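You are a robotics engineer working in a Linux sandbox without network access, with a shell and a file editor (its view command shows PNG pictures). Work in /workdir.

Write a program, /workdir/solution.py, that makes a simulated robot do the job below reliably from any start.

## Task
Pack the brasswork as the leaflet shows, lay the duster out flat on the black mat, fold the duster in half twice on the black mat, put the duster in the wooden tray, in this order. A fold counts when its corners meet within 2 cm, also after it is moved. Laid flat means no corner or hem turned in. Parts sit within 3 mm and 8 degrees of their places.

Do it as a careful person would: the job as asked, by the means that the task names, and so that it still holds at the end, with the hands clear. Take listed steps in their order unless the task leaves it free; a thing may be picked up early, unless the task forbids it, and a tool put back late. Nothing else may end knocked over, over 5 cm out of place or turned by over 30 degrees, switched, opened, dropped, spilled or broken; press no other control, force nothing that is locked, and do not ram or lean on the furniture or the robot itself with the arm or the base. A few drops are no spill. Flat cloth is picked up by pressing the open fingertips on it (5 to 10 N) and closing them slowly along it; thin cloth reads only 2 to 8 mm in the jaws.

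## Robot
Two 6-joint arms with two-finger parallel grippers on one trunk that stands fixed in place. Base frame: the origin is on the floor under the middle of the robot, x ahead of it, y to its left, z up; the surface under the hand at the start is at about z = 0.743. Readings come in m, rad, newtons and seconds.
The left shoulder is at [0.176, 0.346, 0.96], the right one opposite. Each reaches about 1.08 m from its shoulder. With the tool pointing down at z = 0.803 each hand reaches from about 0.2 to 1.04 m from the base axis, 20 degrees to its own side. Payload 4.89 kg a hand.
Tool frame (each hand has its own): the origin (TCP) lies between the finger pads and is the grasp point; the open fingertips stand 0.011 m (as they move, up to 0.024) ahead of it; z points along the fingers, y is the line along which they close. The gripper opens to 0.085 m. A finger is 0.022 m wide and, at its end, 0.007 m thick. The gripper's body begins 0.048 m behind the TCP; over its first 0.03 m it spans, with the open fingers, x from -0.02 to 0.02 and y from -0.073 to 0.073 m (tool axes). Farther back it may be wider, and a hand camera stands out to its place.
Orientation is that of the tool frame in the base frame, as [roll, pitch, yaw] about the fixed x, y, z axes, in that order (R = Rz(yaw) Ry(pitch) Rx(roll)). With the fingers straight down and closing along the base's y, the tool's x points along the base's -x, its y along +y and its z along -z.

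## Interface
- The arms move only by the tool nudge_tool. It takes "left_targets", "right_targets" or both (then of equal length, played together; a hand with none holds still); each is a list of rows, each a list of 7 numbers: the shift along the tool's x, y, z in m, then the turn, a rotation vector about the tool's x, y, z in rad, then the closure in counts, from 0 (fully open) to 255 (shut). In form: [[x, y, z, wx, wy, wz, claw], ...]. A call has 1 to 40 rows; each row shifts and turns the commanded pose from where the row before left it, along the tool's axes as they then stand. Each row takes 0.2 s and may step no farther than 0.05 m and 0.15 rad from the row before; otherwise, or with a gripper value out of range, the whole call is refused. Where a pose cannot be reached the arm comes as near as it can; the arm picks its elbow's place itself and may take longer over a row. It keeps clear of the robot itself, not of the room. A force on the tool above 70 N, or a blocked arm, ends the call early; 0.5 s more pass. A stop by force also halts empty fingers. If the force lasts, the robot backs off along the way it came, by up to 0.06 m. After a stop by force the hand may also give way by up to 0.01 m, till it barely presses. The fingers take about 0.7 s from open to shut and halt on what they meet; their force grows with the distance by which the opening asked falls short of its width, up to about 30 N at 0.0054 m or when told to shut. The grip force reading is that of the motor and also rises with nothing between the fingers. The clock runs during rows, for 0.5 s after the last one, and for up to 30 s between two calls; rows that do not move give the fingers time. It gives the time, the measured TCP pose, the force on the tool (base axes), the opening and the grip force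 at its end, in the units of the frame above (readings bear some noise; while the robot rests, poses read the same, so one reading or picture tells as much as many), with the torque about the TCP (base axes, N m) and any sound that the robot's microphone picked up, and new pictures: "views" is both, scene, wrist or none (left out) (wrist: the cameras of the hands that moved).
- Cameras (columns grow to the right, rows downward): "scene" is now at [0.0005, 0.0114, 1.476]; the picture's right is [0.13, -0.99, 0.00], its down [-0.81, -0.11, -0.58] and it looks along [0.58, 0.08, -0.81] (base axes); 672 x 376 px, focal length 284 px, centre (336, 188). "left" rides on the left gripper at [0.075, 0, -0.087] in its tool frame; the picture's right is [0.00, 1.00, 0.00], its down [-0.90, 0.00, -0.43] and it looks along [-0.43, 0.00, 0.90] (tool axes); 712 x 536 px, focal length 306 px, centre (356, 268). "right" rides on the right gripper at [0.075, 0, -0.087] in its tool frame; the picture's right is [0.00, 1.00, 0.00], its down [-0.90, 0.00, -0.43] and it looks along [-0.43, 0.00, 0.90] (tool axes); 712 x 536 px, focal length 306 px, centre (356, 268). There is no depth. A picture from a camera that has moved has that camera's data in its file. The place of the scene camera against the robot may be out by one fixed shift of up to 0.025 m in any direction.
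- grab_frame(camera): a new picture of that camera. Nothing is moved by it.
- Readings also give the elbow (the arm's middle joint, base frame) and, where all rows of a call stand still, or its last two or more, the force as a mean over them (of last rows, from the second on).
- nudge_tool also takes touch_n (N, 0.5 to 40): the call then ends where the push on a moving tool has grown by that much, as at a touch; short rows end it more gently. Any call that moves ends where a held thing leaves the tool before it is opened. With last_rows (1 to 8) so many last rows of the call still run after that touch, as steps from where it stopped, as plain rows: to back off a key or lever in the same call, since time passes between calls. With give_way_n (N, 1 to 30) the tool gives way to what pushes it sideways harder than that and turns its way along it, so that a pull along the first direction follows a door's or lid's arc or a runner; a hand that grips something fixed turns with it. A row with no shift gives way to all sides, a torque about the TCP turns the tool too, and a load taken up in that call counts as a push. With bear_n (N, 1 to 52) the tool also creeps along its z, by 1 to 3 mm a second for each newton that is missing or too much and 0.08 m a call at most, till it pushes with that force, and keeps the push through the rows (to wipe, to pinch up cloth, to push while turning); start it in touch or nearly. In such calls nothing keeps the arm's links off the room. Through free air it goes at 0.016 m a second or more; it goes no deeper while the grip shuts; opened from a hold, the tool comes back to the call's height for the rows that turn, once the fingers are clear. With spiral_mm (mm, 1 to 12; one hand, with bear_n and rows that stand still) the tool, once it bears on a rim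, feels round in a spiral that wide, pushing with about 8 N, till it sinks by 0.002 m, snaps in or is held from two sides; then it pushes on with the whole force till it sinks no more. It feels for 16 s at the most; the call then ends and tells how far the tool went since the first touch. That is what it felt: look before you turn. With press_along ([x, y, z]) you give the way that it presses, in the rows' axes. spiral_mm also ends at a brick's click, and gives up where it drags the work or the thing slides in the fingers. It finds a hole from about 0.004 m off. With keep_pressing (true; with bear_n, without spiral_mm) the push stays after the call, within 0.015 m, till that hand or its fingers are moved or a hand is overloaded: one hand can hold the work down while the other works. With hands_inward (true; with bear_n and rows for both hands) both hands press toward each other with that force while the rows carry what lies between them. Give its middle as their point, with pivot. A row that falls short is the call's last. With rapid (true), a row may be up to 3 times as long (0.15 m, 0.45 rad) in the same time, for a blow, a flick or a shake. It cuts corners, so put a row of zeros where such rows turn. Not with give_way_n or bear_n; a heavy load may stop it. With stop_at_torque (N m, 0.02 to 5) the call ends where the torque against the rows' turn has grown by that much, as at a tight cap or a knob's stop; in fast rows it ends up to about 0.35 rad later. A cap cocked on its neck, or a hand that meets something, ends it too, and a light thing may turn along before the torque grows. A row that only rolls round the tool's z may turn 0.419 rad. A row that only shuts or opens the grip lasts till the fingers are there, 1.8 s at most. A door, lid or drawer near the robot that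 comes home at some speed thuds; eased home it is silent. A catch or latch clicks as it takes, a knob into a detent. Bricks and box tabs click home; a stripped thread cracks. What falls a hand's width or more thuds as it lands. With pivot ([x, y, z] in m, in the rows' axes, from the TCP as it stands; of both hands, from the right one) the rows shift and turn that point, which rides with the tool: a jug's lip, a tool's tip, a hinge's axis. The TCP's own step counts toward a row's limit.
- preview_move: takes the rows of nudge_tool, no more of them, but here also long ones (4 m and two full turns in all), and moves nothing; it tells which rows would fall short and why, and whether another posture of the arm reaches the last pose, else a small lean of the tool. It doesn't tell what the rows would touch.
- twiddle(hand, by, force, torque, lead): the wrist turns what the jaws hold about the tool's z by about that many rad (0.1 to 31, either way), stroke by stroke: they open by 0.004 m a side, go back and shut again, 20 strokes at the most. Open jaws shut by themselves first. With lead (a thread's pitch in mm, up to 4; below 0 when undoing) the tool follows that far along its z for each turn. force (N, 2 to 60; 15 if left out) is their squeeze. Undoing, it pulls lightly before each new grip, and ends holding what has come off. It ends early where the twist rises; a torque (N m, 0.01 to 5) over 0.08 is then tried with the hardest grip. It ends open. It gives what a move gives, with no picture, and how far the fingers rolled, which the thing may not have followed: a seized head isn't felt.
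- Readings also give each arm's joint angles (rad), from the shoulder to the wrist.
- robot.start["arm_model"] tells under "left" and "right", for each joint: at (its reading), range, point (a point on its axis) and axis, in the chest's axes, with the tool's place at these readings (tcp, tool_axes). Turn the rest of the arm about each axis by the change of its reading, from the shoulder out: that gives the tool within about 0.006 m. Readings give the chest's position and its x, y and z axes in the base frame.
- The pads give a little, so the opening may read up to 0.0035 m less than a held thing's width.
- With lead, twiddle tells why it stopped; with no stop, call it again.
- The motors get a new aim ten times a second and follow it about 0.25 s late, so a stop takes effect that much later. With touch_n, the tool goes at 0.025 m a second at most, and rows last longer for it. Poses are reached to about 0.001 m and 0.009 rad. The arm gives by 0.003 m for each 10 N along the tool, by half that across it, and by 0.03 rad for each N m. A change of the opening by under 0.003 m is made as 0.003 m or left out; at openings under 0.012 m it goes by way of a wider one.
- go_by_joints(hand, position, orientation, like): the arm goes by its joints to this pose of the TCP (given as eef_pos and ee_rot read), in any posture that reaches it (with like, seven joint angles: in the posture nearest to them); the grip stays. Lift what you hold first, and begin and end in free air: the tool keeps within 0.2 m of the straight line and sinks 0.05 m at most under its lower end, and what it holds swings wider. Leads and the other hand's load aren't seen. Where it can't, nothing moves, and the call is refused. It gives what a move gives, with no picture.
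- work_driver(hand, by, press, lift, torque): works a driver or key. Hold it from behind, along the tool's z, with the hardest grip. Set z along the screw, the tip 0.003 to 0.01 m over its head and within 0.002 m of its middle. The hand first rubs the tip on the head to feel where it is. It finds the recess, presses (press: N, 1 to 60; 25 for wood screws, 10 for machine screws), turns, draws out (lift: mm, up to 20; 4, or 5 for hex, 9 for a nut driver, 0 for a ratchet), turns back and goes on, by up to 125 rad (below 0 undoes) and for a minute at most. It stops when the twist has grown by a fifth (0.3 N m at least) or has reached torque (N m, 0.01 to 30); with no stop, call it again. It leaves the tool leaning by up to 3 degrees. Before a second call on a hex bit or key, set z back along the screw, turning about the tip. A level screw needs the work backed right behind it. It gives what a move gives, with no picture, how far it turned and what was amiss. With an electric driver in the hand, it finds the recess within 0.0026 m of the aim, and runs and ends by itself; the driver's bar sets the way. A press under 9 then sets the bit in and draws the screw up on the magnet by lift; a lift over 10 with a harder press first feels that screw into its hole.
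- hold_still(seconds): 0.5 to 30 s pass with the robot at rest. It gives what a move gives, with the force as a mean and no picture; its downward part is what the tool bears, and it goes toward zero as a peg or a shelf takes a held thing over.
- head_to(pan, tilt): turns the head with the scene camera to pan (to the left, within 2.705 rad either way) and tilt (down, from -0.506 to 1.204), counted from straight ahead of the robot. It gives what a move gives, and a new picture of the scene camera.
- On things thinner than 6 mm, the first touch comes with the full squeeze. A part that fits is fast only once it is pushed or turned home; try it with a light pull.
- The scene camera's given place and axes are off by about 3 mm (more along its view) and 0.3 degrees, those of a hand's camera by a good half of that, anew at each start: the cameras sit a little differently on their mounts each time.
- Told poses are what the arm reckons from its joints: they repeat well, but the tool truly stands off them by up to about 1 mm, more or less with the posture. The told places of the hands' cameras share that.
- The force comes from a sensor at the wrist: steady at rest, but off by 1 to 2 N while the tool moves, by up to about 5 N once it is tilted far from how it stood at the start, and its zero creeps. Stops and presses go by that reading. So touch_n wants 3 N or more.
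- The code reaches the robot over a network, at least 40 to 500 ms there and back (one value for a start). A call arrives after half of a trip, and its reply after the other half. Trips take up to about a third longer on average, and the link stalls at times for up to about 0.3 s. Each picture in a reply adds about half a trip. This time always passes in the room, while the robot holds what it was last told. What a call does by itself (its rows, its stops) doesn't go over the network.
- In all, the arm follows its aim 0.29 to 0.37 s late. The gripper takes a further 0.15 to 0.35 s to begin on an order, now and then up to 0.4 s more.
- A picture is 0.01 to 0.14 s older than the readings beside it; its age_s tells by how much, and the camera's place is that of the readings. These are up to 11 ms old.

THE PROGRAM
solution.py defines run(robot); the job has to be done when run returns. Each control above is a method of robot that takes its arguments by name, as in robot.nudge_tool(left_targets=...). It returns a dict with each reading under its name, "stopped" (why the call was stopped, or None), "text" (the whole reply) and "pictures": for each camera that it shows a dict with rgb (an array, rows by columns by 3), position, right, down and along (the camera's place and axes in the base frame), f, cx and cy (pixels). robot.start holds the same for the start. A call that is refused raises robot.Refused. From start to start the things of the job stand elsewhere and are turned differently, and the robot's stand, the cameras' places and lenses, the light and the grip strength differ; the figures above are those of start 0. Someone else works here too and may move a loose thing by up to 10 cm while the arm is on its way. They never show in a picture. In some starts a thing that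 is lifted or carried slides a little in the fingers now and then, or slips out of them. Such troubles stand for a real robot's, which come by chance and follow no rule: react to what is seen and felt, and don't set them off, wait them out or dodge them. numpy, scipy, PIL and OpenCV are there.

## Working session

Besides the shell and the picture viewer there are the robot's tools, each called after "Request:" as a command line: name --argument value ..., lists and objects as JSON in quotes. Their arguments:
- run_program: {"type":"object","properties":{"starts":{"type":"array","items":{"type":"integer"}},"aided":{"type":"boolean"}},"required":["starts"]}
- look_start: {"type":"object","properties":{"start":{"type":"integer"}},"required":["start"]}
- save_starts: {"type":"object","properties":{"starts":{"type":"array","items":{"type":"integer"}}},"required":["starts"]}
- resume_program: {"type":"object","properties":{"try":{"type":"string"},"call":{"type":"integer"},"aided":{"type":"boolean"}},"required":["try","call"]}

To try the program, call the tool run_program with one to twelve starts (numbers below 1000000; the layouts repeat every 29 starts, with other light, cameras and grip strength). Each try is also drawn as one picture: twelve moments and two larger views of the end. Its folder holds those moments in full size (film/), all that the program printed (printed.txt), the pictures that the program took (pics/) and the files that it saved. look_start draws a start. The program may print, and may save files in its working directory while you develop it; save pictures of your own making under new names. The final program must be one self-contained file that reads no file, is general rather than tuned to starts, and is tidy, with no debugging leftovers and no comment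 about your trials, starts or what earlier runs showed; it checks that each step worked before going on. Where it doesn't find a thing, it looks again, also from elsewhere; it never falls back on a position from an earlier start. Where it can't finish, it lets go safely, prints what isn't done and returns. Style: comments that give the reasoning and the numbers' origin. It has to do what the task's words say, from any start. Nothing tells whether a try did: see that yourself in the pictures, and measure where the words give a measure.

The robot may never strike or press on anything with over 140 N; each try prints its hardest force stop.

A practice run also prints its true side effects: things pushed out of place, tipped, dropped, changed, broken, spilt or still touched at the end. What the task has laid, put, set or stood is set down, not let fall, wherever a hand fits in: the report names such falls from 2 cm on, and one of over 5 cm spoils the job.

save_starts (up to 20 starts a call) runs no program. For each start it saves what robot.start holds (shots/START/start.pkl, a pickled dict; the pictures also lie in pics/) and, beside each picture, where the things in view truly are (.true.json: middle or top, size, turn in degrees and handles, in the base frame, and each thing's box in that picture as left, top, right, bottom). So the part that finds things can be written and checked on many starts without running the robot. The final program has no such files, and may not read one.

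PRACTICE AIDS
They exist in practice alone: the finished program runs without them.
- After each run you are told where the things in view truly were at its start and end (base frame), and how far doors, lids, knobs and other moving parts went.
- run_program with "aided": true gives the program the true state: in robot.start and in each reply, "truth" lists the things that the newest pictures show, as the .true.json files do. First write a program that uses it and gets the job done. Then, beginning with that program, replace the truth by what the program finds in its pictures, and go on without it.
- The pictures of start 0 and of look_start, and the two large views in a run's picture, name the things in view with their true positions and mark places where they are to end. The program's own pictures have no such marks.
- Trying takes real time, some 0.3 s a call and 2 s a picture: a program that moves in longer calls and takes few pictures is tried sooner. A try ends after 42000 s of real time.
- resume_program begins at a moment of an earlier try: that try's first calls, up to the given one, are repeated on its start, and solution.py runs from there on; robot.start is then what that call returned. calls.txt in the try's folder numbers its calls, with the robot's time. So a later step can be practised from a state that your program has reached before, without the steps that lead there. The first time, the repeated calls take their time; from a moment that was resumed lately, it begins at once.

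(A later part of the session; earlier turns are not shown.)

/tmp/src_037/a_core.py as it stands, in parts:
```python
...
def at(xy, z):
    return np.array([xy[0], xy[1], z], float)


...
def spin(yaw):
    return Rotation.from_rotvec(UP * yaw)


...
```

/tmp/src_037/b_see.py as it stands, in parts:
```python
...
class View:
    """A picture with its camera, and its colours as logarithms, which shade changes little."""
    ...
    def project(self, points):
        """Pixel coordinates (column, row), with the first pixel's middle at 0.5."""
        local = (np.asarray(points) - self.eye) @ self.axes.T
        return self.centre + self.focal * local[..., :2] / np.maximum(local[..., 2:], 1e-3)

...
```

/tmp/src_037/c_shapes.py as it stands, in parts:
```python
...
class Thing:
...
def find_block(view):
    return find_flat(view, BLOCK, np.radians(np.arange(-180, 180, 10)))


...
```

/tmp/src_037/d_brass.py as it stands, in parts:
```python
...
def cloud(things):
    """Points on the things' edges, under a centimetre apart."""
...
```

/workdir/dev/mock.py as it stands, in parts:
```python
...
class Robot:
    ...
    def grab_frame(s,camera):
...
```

View /tmp/m287.png

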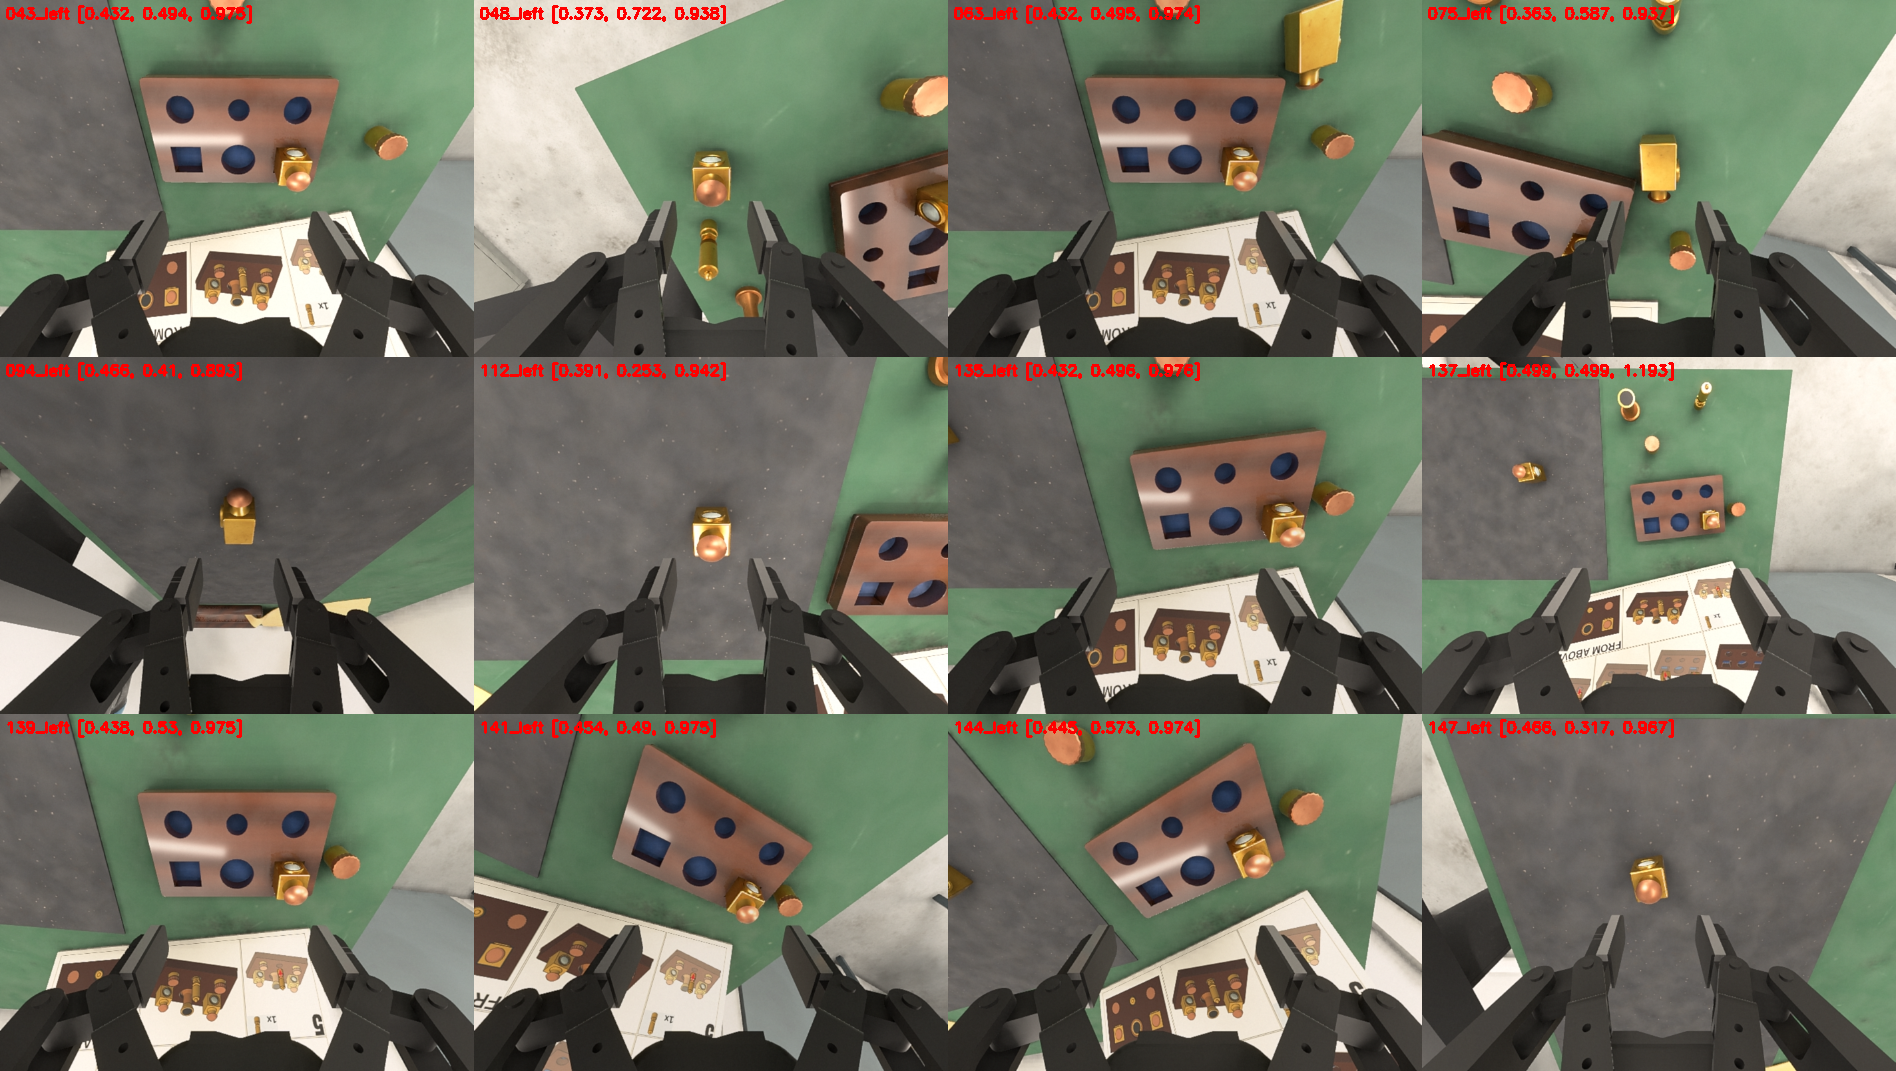

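```bash
cd /workdir; sed -n 1,83p src/b_see.py | head -60; grep -n "^def \|^class " src/c_shapes.py; cat runs/037_start287/pics/112_left.json
```

```text
# --------------------------------------------------------------------------------- the pictures

FINGER_ROW = 312  # below this row of a wrist picture the open fingers hide much


class Chart:
    """A level square grid about a point; rows run along x and columns along y."""

    def __init__(self, centre, half, cell):
        self.cell = cell
        self.size = 2 * int(half / cell) + 1
        self.origin = np.asarray(centre, float)[:2] - self.size // 2 * cell

    def place(self, row_column):
        return self.origin + np.asarray(row_column) * self.cell

    def index(self, xy):
        return (np.asarray(xy)[..., :2] - self.origin) / self.cell

    def points(self, z):
        xy = self.place(np.moveaxis(np.indices((self.size, self.size)), 0, -1))
        return np.dstack([xy, np.full(xy.shape[:2], z)])


class View:
    """A picture with its camera, and its colours as logarithms, which shade changes little."""

    BENCH_TINT = (-0.30, -0.20)  # log(R/G) and log(B/G) of the green bench under white light

    def __init__(self, picture, correction=0.0):
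        self.rgb = picture["rgb"]
        self.eye = np.array(picture["position"]) + correction
        self.axes = np.array([picture["right"], picture["down"], picture["along"]], float)
        self.focal = picture["f"]
        self.centre = np.array([picture["cx"], picture["cy"]], float)
        red, green, blue = np.moveaxis(np.log(self.rgb.astype(np.float32) + 8), -1, 0)
        self.red, self.blue, self.light = red - green, blue - green, green - np.log(140, dtype=np.float32)
        # The bench serves as the grey card against the camera's colour cast and exposure. A cast trades
        # red for blue, so their sum tells the bench (-0.5) from grey (0) beforehand.
        bench = ((np.abs(self.red + self.blue + 0.5) < 0.2) & (self.red < 0) & (self.blue > -0.45)
                 & (self.rgb[..., 1] > 50))
        if bench.sum() > 2000:
            self.red += self.BENCH_TINT[0] - np.median(self.red[bench])
            self.blue += self.BENCH_TINT[1] - np.median(self.blue[bench])
            self.light -= np.median(self.light[bench])
        self.warm = self.red - self.blue  # bench -0.1, grey 0, wood 0.3, copper 0.65, brass 0.5 to 1.5
        self.green = ramp(-self.red, 0.12, 0.22) * ramp(-self.blue, -0.05, 0.08) * (1 - ramp(self.warm, 0.1, 0.3))
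        self.yellow = ramp(-self.blue, 0.3, 0.5) * ramp(self.red, -0.15, -0.05)

    def project(self, points):
        """Pixel coordinates (column, row), with the first pixel's middle at 0.5."""
        local = (np.asarray(points) - self.eye) @ self.axes.T
        return self.centre + self.focal * local[..., :2] / np.maximum(local[..., 2:], 1e-3)

    def point(self, pixels, z):
        """Where the rays through these pixels meet the height z."""
        flat = (np.asarray(pixels, float) - self.centre) / self.focal
        rays = np.concatenate([flat, np.ones_like(flat[..., :1])], -1) @ self.axes
        return self.eye + rays * ((z - self.eye[2]) / np.minimum(rays[..., 2:], -1e-3))
12:def piece(stuff, section, *levels):
18:def lens(stuff, radius, back, front):
25:class Kind:
71:class Thing:
128:def beyond(thing, half, xy):
133:def paint(view, things, image, corner=0.0, zoom=1, only=None):
142:def silhouette(view, things, grow=0):
147:def evidence(view, block=None):
177:class Matcher:
216:def seat(block, index):
223:def find_flat(view, kind, yaws):
251:def find_block(view):
255:def fit_part(view, layers, guess, step, zoom, any_yaw=False):
267:def lying(kind, xy, ground, direction):
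271:def explain(view, layers, pixel, block, mat):
305:def discount(view, layers, things):
310:def find_parts(view, block, mat, packed):
339:def sits(view, layers, block, index):
{"position": [0.3908, 0.2534, 0.9423], "right": [0.0081, 1.0, 0.001], "down": [0.9043, -0.0077, 0.4268], "along": [0.4268, -0.0025, -0.9043], "f": 306.2, "cx": 356.0, "cy": 268.0, "age_s": 0.028}
```

```bash
cd /workdir; python - <<'E'
import cv2,numpy as np,json,glob,solution as S
from PIL import Image
d='runs/037_start287/pics/'
def view(n):
    j=json.load(open(d+n+'.json')); j['rgb']=np.array(Image.open(d+n+'.png').convert('RGB'))
    return S.View(j,np.zeros(3))
last=S.Thing(S.BLOCK,S.at([0.52,0.495],S.BENCH_Z),S.spin(0.0))
for n in ['043','063','075','112','135','139','172','175','199','221','239','242','245','257','263','266','284','437']:
    v=view(n+'_left')
    try:
        b=S.find_block(v)
    except Exception as e: b=None
    print(n,None if b is None else (np.round(b.foot,4),round(np.degrees(b.yaw),1),round(b.match,2)))
# block's corners as first seen, drawn in picture 112
v=view('112_left'); b0=S.find_block(view('063_left')); b1=S.find_block(view('135_left'))
im=cv2.imread(d+'112_left.png')
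for b,c in ((b0,(0,255,0)),(b1,(0,0,255))):
    for p in S.cloud([b]):
        u=v.project(p); cv2.circle(im,(int(u[0]),int(u[1])),1,c,-1)
cv2.imwrite('/tmp/b112.png',im)
E
```

```text
043 (array([0.52  , 0.4961, 0.74  ]), np.float64(-0.3), np.float32(0.84))
063 (array([0.5199, 0.4957, 0.74  ]), np.float64(-0.3), np.float32(0.84))
075 (array([0.5192, 0.4961, 0.74  ]), np.float64(-0.5), np.float32(0.72))
112 (array([0.5215, 0.4941, 0.74  ]), np.float64(-0.7), np.float32(0.92))
135 (array([0.5267, 0.5403, 0.74  ]), np.float64(6.4), np.float32(0.86))
139 (array([0.5261, 0.541 , 0.74  ]), np.float64(6.4), np.float32(0.85))
172 (array([0.5265, 0.5409, 0.74  ]), np.float64(6.5), np.float32(0.78))
175 None
199 (array([0.5262, 0.5409, 0.74  ]), np.float64(6.6), np.float32(0.69))
221 (array([0.5264, 0.5407, 0.74  ]), np.float64(6.6), np.float32(0.64))
239 (array([0.526 , 0.5405, 0.74  ]), np.float64(6.3), np.float32(0.58))
242 (array([0.5255, 0.5411, 0.74  ]), np.float64(6.3), np.float32(0.59))
245 (array([0.1961, 0.6661, 0.74  ]), np.float64(179.7), np.float32(0.49))
257 (array([0.526 , 0.5409, 0.74  ]), np.float64(6.3), np.float32(0.57))
263 (array([0.5261, 0.5403, 0.74  ]), np.float64(6.5), np.float32(0.55))
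266 (array([0.1959, 0.665 , 0.74  ]), np.float64(179.6), np.float32(0.53))
284 (array([0.5262, 0.5408, 0.74  ]), np.float64(5.9), np.float32(0.54))
437 None
```

View /tmp/b112.png

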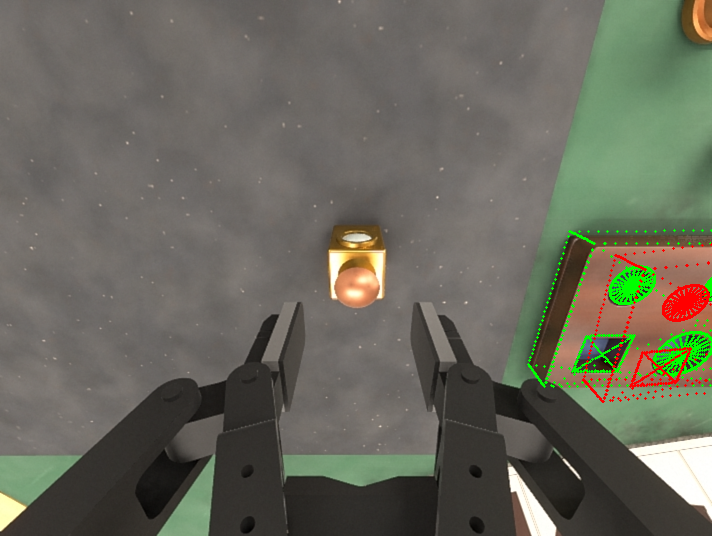

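```bash
cd /workdir; cat > solution.py <<'E'
def run(robot):
    s=robot.start
    print({k:s[k] for k in s if k.startswith('left_') or k in('stopped','time')})
    print(s.get('text'))
    for c in ('left','scene'):
        r=robot.grab_frame(camera=c)
        for t in r.get('truth',[]): print(c,t)
E
```

```text
(no output)
```

Request:
resume_program --try "037_start287" --call 95 --aided true

```text
start 287: the program ran to its end; ended at 193 s after 2 calls; force stops 0; side effects: brass lamp0 is still touched; picture: runs/038_start287/film.png
truly, at the start (base frame, m): engine lamp middle [0.348, 0.651, 0.773], turned 162.0 degrees; safety valve middle [0.332, 0.441, 0.769], turned -143.0 degrees; engine lamp middle [0.34, 0.513, 0.773], turned 178.0 degrees; grease cup middle [0.526, 0.661, 0.758], turned 102.0 degrees; whistle middle [0.32, 0.578, 0.777], turned 64.0 degrees; grease cup middle [0.401, 0.485, 0.758], turned -1.0 degrees; duster middle [0.722, -0.365, 0.742], its own corners [[0.481, -0.262, 0.746], [0.615, -0.583, 0.703], [0.965, -0.47, 0.741], [0.818, -0.118, 0.741]], 100% lying open; black mat top [0.485, 0.1, 0.743], turned 90.0 degrees; brass tray top [0.42, -0.32, 0.745], turned -90.0 degrees; wooden tray middle [0.42, -0.32, 0.754], turned -90.0 degrees
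truly, at the end (base frame, m): engine lamp middle [0.541, 0.428, 0.779], turned -85.0 degrees; safety valve middle [0.332, 0.441, 0.769], turned -143.0 degrees; engine lamp middle [0.546, 0.596, 0.781], turned -84.0 degrees; grease cup middle [0.526, 0.661, 0.758], turned 102.0 degrees; grease cup middle [0.401, 0.485, 0.758], turned -1.0 degrees; duster middle [0.722, -0.365, 0.742], its own corners [[0.481, -0.262, 0.746], [0.615, -0.583, 0.703], [0.965, -0.47, 0.741], [0.818, -0.118, 0.741]], 100% lying open; black mat top [0.485, 0.1, 0.743], turned 90.0 degrees; brass tray top [0.42, -0.32, 0.745], turned -90.0 degrees; carrying block middle [0.526, 0.535, 0.752], turned -84.0 degrees; leaflet middle [0.791, 0.487, 0.873], turned -76.0 degrees; wooden tray middle [0.42, -0.32, 0.754], turned -90.0 degrees
83, 0.703], [0.965, -0.47, 0.741], [0.818, -0.118, 0.741]], 'top_z': 0.774, 'own_corners': [[0.481, -0.262, 0.746], [0.615, -0.583, 0.703], [0.965, -0.47, 0.741], [0.818, -0.118, 0.741]], 'lies_open': 1.0}
left {'name': 'black mat', 'top': [0.485, 0.1, 0.743], 'size': [0.56, 0.42], 'yaw': 90.0}
left {'name': 'brass tray', 'top': [0.42, -0.32, 0.745], 'size': [0.24, 0.24], 'yaw': -90.0}
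left {'name': 'carrying block', 'centre': [0.526, 0.535, 0.752], 'size': [0.19, 0.12, 0.024], 'yaw': -84.0, 'tilt': 0, 'foot_top_z': [0.74, 0.764]}
left {'name': 'leaflet', 'centre': [0.791, 0.487, 0.873], 'size': [0.42, 0.193, 0.265], 'yaw': -76.0, 'tilt': 0, 'foot_top_z': [0.74, 1.005]}
left {'name': 'wooden tray', 'centre': [0.42, -0.32, 0.754], 'size': [0.25, 0.25, 0.028], 'yaw': -90.0, 'tilt': 0, 'foot_top_z': [0.74, 0.768]}
scene {'name': 'engine lamp', 'centre': [0.541, 0.428, 0.779], 'size': [0.032, 0.035, 0.066], 'yaw': -85.0, 'tilt': 17, 'foot_top_z': [0.741, 0.818]}
scene {'name': 'safety valve', 'centre': [0.332, 0.441, 0.769], 'size': [0.038, 0.038, 0.058], 'yaw': -143.0, 'tilt': 0, 'foot_top_z': [0.74, 0.798]}
scene {'name': 'engine lamp', 'centre': [0.546, 0.596, 0.781], 'size': [0.032, 0.035, 0.066], 'yaw': -84.0, 'tilt': 0, 'foot_top_z': [0.748, 0.814]}
scene {'name': 'grease cup', 'centre': [0.526, 0.661, 0.758], 'size': [0.029, 0.029, 0.036], 'yaw': 102.0, 'tilt': 0, 'foot_top_z': [0.74, 0.776]}
scene {'name': 'grease cup', 'centre': [0.401, 0.485, 0.758], 'size': [0.029, 0.029, 0.036], 'yaw': -1.0, 'tilt': 0, 'foot_top_z': [0.74, 0.776]}
scene {'name': 'duster', 'centre': [0.722, -0.365, 0.742], 'corners': [[0.481, -0.262, 0.746], [0.615, -0.583, 0.703], [0.965, -0.47, 0.741], [0.818, -0.118, 0.741]], 'top_z': 0.774, 'own_corners': [[0.481, -0.262, 0.746], [0.615, -0.583, 0.703], [0.965, -0.47, 0.741], [0.818, -0.118, 0.741]], 'lies_open': 1.0}
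scene {'name': 'black mat', 'top': [0.485, 0.1, 0.743], 'size': [0.56, 0.42], 'yaw': 90.0}
scene {'name': 'brass tray', 'top': [0.42, -0.32, 0.745], 'size': [0.24, 0.24], 'yaw': -90.0}
scene {'name': 'carrying block', 'centre': [0.526, 0.535, 0.752], 'size': [0.19, 0.12, 0.024], 'yaw': -84.0, 'tilt': 0, 'foot_top_z': [0.74, 0.764]}
scene {'name': 'leaflet', 'centre': [0.791, 0.487, 0.873], 'size': [0.42, 0.193, 0.265], 'yaw': -76.0, 'tilt': 0, 'foot_top_z': [0.74, 1.005]}
scene {'name': 'wooden tray', 'centre': [0.42, -0.32, 0.754], 'size': [0.25, 0.25, 0.028], 'yaw': -90.0, 'tilt': 0, 'foot_top_z': [0.74, 0.768]}
```

```bash
cd /workdir; cp /tmp/solution_037.py solution.py; ls -d runs/038*
```

```text
runs/038_start287
```

```bash
cd /workdir; cmp solution.py /tmp/solution_037.py && echo same; head -c 1500 runs/038_start287/printed.txt; ls runs/038_start287/pics; python - <<'E'
import cv2,numpy as np,glob
f=sorted(glob.glob('runs/038_start287/pics/*left.png'))[-1]; g=sorted(glob.glob('runs/038_start287/pics/*scene.png'))[-1]
a=cv2.imread(f); b=cv2.imread(g); b=cv2.resize(b[60:260,120:400],None,fx=2.68,fy=2.68)
cv2.imwrite('/tmp/r287.png',np.hstack([a,b[:536]]))
E
```

```text
same
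{'stopped': None, 'time': 191.7, 'left_eef_pos': [0.5473, 0.4349, 0.8221], 'left_ee_rot': [-3.14, 0.002, 3.136], 'left_contact_force': [0.0, -2.2, 0.4], 'left_wrist_torque': [-0.04, -0.05, 0.05], 'left_finger_gap': 0.0228, 'left_finger_force': 26.2, 'left_joint angles': [-0.311, 0.286, 0.0, 2.171, 2.459, 1.567, -0.316], 'left_elbow': [0.177, 0.4498, 1.3681]}
time: 191.7
left_eef_pos: [0.5473, 0.4349, 0.8221]
left_ee_rot: [-3.14, 0.002, 3.136]
left_contact_force: [0.0, -2.2, 0.4]
left_wrist_torque: [-0.04, -0.05, 0.05]
left_finger_gap: 0.0228
left_finger_force: 26.2
left_joint angles: [-0.311, 0.286, 0.0, 2.171, 2.459, 1.567, -0.316]
left_elbow: [0.177, 0.4498, 1.3681]
right_eef_pos: [0.5502, -0.3499, 0.9998]
right_ee_rot: [3.141, 0.0, 3.141]
right_contact_force: [-0.4, 0.2, -0.3]
right_wrist_torque: [-0.03, -0.05, 0.0]
right_finger_gap: 0.0852
right_finger_force: 0.0
right_joint angles: [-0.133, 0.028, 0.0, 1.916, 1.944, 1.571, -0.131]
right_elbow: [0.072, -0.4149, 1.385]
left joints allow a turn about the tool's z of: [2.618, -3.316]
chest position: [0.0001, 0.0001, 0.9601]
chest axes: [[1.0, 0.0, 0.0], [0.0, 1.0, 0.0001], [0.0, -0.0001, 1.0]]
head pan, tilt: [0.127, 1.005]
left {'name': 'engine lamp', 'centre': [0.541, 0.428, 0.779], 'size': [0.032, 0.035, 0.066], 'yaw': -85.0, 'tilt': 17, 'foot_top_z': [0.741, 0.818]}
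left {'name': 'safety valve', 'centre': [0.332, 0.441, 0.769], 'size': [0.038, 0.038, 0.058], 'yaw': -143.0, 'tilt': 0, 'foot_top_z': [0.74, 0.798]}
left {'n122_left.json
122_left.png
123_scene.json
123_scene.png
```

View /tmp/r287.png

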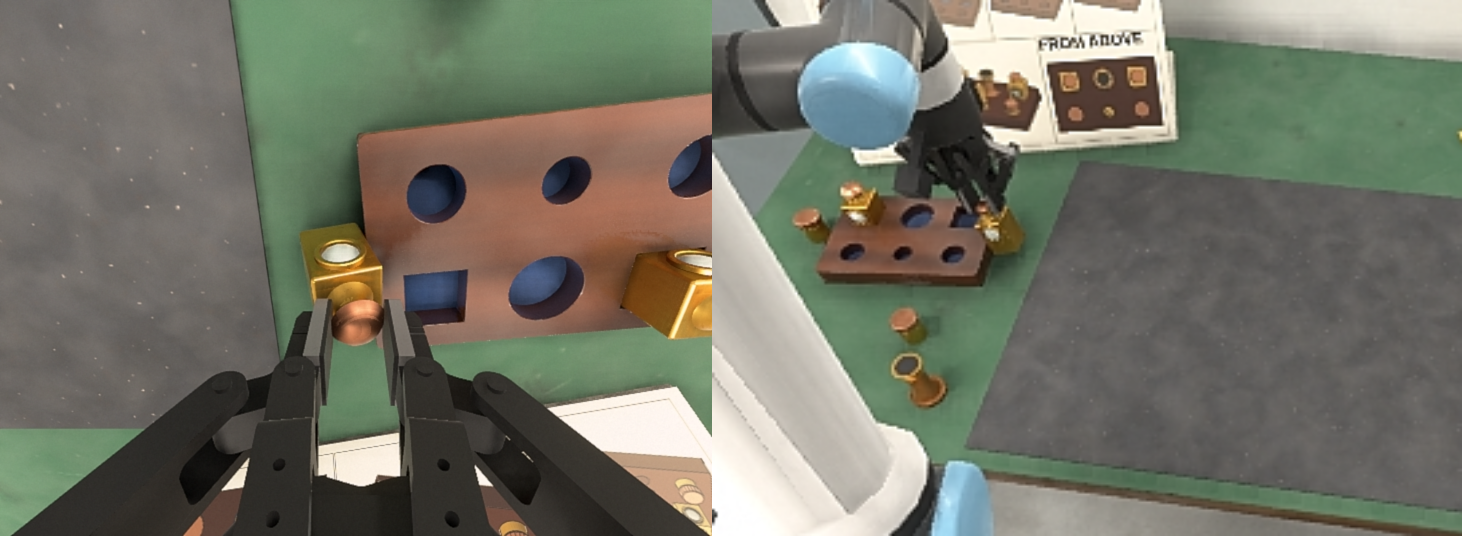

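```bash
cd /workdir; sed -n 20,132p src/c_shapes.py; cat dev/harness.py | head -60
```

```text
    points = np.vstack([np.c_[np.full(len(RING), x), RING * radius + [0, 32]] for x in (back, front)])
    return stuff, points / 1000, np.array([1.0, 0.0, 0.0]), back / 1000


@dataclass(eq=False)
class Kind:
    name: str
    pieces: list
    height: float
    radius: float  # of the circle round its widest place
    width: float   # where the jaws take it
    tips: float    # the fingertips' height over its foot, so that they stay over the block's top


# Profiles measured in close-ups from the wrist camera; the origin is the middle of the foot.
# They begin 1 or 2 mm up, because the lowest rim mirrors the bench and doesn't show as metal.
LAMP = Kind("engine lamp", [
    piece(BRASS, SQUARE, (2, 15.8), (44, 15.8)), lens(BRASS, 11.5, 16, 19), lens(GREY, 7.5, 19, 19),
    piece(BRASS, RING, (44, 10), (57, 9)), piece(COPPER, RING, (57, 12.2), (59, 12), (63, 8.5), (66, 2))],
    height=0.066, radius=0.023, width=0.032, tips=0.025)
VALVE = Kind("safety valve", [
    piece(COPPER, RING, (1, 18.6), (7.5, 18.6)), piece(COPPER, RING, (7.5, 10), (39, 9.3)),
    piece(BRASS, RING, (39, 9.3), (56, 15.5), (58, 15.5)), piece(GREY, RING, (58, 11.2))],
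    height=0.058, radius=0.019, width=0.031, tips=0.036)
CUP = Kind("grease cup", [
    piece(BRASS, RING, (2, 13), (28, 13)), piece(COPPER, RING, (28, 14.3), (34.5, 14.3))],
    height=0.036, radius=0.015, width=0.029, tips=0.021)
WHISTLE = Kind("whistle", [
    piece(BRASS, RING, (2, 10), (17, 10), (21, 9)), piece(BRASS, RING, (21, 5), (30, 5)),
    piece(BRASS, RING, (30, 9), (66.5, 9)), piece(BRASS, RING, (66.5, 3), (73.5, 3), (75, 1.5))],
    height=0.075, radius=0.010, width=0.018, tips=0.040)

# The leaflet's steps in their order: the kind, the socket's place in the block and its half width
# (mm; x runs from the row of small round sockets to the lamps' row). The lenses face the round row.
PACKING = [(LAMP, (28, 60), 17), (LAMP, (28, -60), 17), (VALVE, (28, 0), 20),
           (CUP, (-30, 60), 14), (CUP, (-30, -60), 14), (WHISTLE, (-30, 0), 11)]
BLOCK_HALF = np.array([0.060, 0.095])
BLOCK_TOP = 0.764
SOCKET_DEPTH = 0.016
BLOCK = Kind("carrying block", [
    piece(ANY, SQUARE * BLOCK_HALF, (0, 1000), (24, 1000)), piece(WOOD, SQUARE * BLOCK_HALF, (24, 995))]
    + [piece(HOLE, (SQUARE if kind is LAMP else RING) * half + place, (24, 1)) for kind, place, half in PACKING],
    height=0.024, radius=0.113, width=0.12, tips=0.0)
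MAT_HALF = np.array([0.210, 0.280])
MAT = Kind("black mat", [piece(DARK, SQUARE * MAT_HALF, (3, 1000))], height=0.003, radius=0.35, width=0.42, tips=0.0)
TRAY_HALF = np.array([0.125, 0.125])
TRAY = Kind("wooden tray", [piece(BROWN, SQUARE * TRAY_HALF, (0, 1000), (28, 1000))],
            height=0.028, radius=0.177, width=0.25, tips=0.0)


@dataclass(eq=False)
class Thing:
    kind: Kind
    foot: np.ndarray
    rotation: Rotation
    match: float = 0.0  # how well the picture agreed with it, from -1 to 1
    sunk: float = 0.0   # how much of it a socket hides

    @classmethod
    def about(cls, kind, middle, rotation):
        return cls(kind, middle - rotation.apply(UP * kind.height / 2), rotation)

    @property
    def yaw(self):
        return bearing(self.rotation.apply([1, 0, 0]))

    @property
    def axis(self):
        return self.rotation.apply(UP)

    @property
    def posture(self):
        return round(self.axis[2])

    @property
    def middle(self):
        return self.foot + self.axis * self.kind.height / 2

    @property
    def ground(self):
        """The height of what it rests on."""
        return self.middle[2] - (self.kind.width if self.posture == LYING else self.kind.height) / 2

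    @property
    def on_block(self):
        return self.ground + self.sunk > MAT_Z + 0.01

    @property
    def believable(self):
        """In front of the block, a part's dull sides count against it."""
        return self.match > (0.15 if self.on_block else 0.5)

    def moved(self, shift, turn=(0, 0, 0)):
        """Shifted, and turned about its middle."""
        rotation = Rotation.from_rotvec(turn) * self.rotation
        return replace(self.about(self.kind, self.middle + shift, rotation), sunk=self.sunk)

    def outlines(self, view):
        """(stuff, pixels) of its pieces, the hidden ones first."""
        matrix = self.rotation.as_matrix()
        eye = (view.eye - self.foot) @ matrix
        order = []
        for stuff, points, normal, level in self.kind.pieces:
            order.insert(len(order) if eye @ normal > level else 0,
                         (stuff, view.project(np.maximum(points, [-1, -1, self.sunk]) @ matrix.T + self.foot)))
        return order


def beyond(thing, half, xy):
    """How far points lie outside a rectangular thing, seen from above; negative inside it."""
    return (np.abs(turned(xy - thing.foot[:2], -thing.yaw)) - half).max(-1)



# ---- development harness (not part of the final program)
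import sys, traceback, pickle, functools
np.set_printoptions(suppress=True, precision=4, linewidth=220)
TRUTH = {'now': None}
class Spy:
    def __init__(s, robot):
        s._r = robot; s.start = robot.start; s.Refused = robot.Refused; s.n = 0; TRUTH['now'] = robot.start.get('truth')
    def __getattr__(s, name):
        f = getattr(s._r, name)
        def call(**kw):
            r = f(**kw); s.n += 1
            if r.get('truth') is not None: TRUTH['now'] = r['truth']
            o = {k: v for k, v in kw.items() if not k.endswith('_targets')}
            line = '  #%d %s %s' % (s.n, name, o or '')
            for h in ('left', 'right'):
                if h + '_targets' in kw and h + '_eef_pos' in r:
                    line += ' %s[%d] %s F%s gap %.4f' % (h[0].upper(), len(kw[h + '_targets']), np.array(r[h + '_eef_pos']), r[h + '_contact_force'], r[h + '_finger_gap'])
            if 'time' in r: line += ' t=%.1f' % r['time']
            if r.get('stopped'): line += ' STOP: ' + r['stopped'][:110]
            tx = r.get('text', '')
            if name == 'preview_move': line += ' PREVIEW ' + repr({k: v for k, v in r.items() if k not in ('truth',)})[:0] + r['text'][:150]; tx = ''
            for key in ('short', 'sound', 'heard', 'spiral', 'felt', 'thud'):
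                for ln in tx.split('\n'):
                    if key in ln and 'STOP' not in line: line += ' NOTE: ' + ln[:200]; break
            print(line)
            return r
        return call
def true(name): return [t for t in (TRUTH['now'] or []) if t['name'] == name]
def fmt(v):
    if isinstance(v, Thing):
        s = '%s %s yaw %.3f m %.2f' % (v.kind.name, v.foot, v.yaw, v.match)
        up = v.rotation.apply(UP)
        if abs(up[2]) < 0.9999: s += ' up %s' % up
        T = [dict(t, centre=t.get('centre', t.get('top'))) for t in true(v.kind.name)]
        if T and v.foot[2] > 0.5:
            t = min(T, key=lambda t: np.linalg.norm(np.array(t['centre']) - v.middle))
            s += ' (err mm %s tilt %s yaw %s)' % (np.round((v.middle + (v.rotation.apply([0.0015, 0, 0]) if v.kind is LAMP else 0) - t['centre']) * 1000, 1), t.get('tilt'), t.get('yaw'))
        return s
    if isinstance(v, Grasp): return 'Grasp %s yaw %.2f pitch %.2f skew %.1f merit %.4f' % (v.position, v.yaw, v.pitch, v.skew, v.merit)
    if isinstance(v, (list, tuple)): return '[' + '; '.join(fmt(x) for x in v) + ']'
    if isinstance(v, np.ndarray) and v.size > 30: return '<%s>' % (v.shape,)
    if isinstance(v, float): return '%.4f' % v
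    return repr(v)[:300] if not isinstance(v, np.ndarray) else str(v).replace('\n', '')
def watch(owner, *names, after=None):
    for name in names:
        f = getattr(owner, name) if owner is not None else globals()[name]
        def wrapper(*a, _f=f, _n=name, **k):
            r = _f(*a, **k); print(_n.upper(), fmt(r), after(*a) if after else ''); return r
        if owner is None: globals()[name] = wrapper
        else: setattr(owner, name, wrapper)
def logged(main):
    def run(robot):
        old = sys.stdout; sys.stdout = open('log.txt', 'w', buffering=1)
        try: main(Spy(robot))
        except Exception: traceback.print_exc(file=sys.stdout); print('CRASH', sys.exc_info()[1], file=old)
        finally:
            if robot.start.get('truth') is not None: robot.head_to(pan=2.6, tilt=-0.4)  # shortens the report
            sys.stdout.close(); sys.stdout = old
    return run
```

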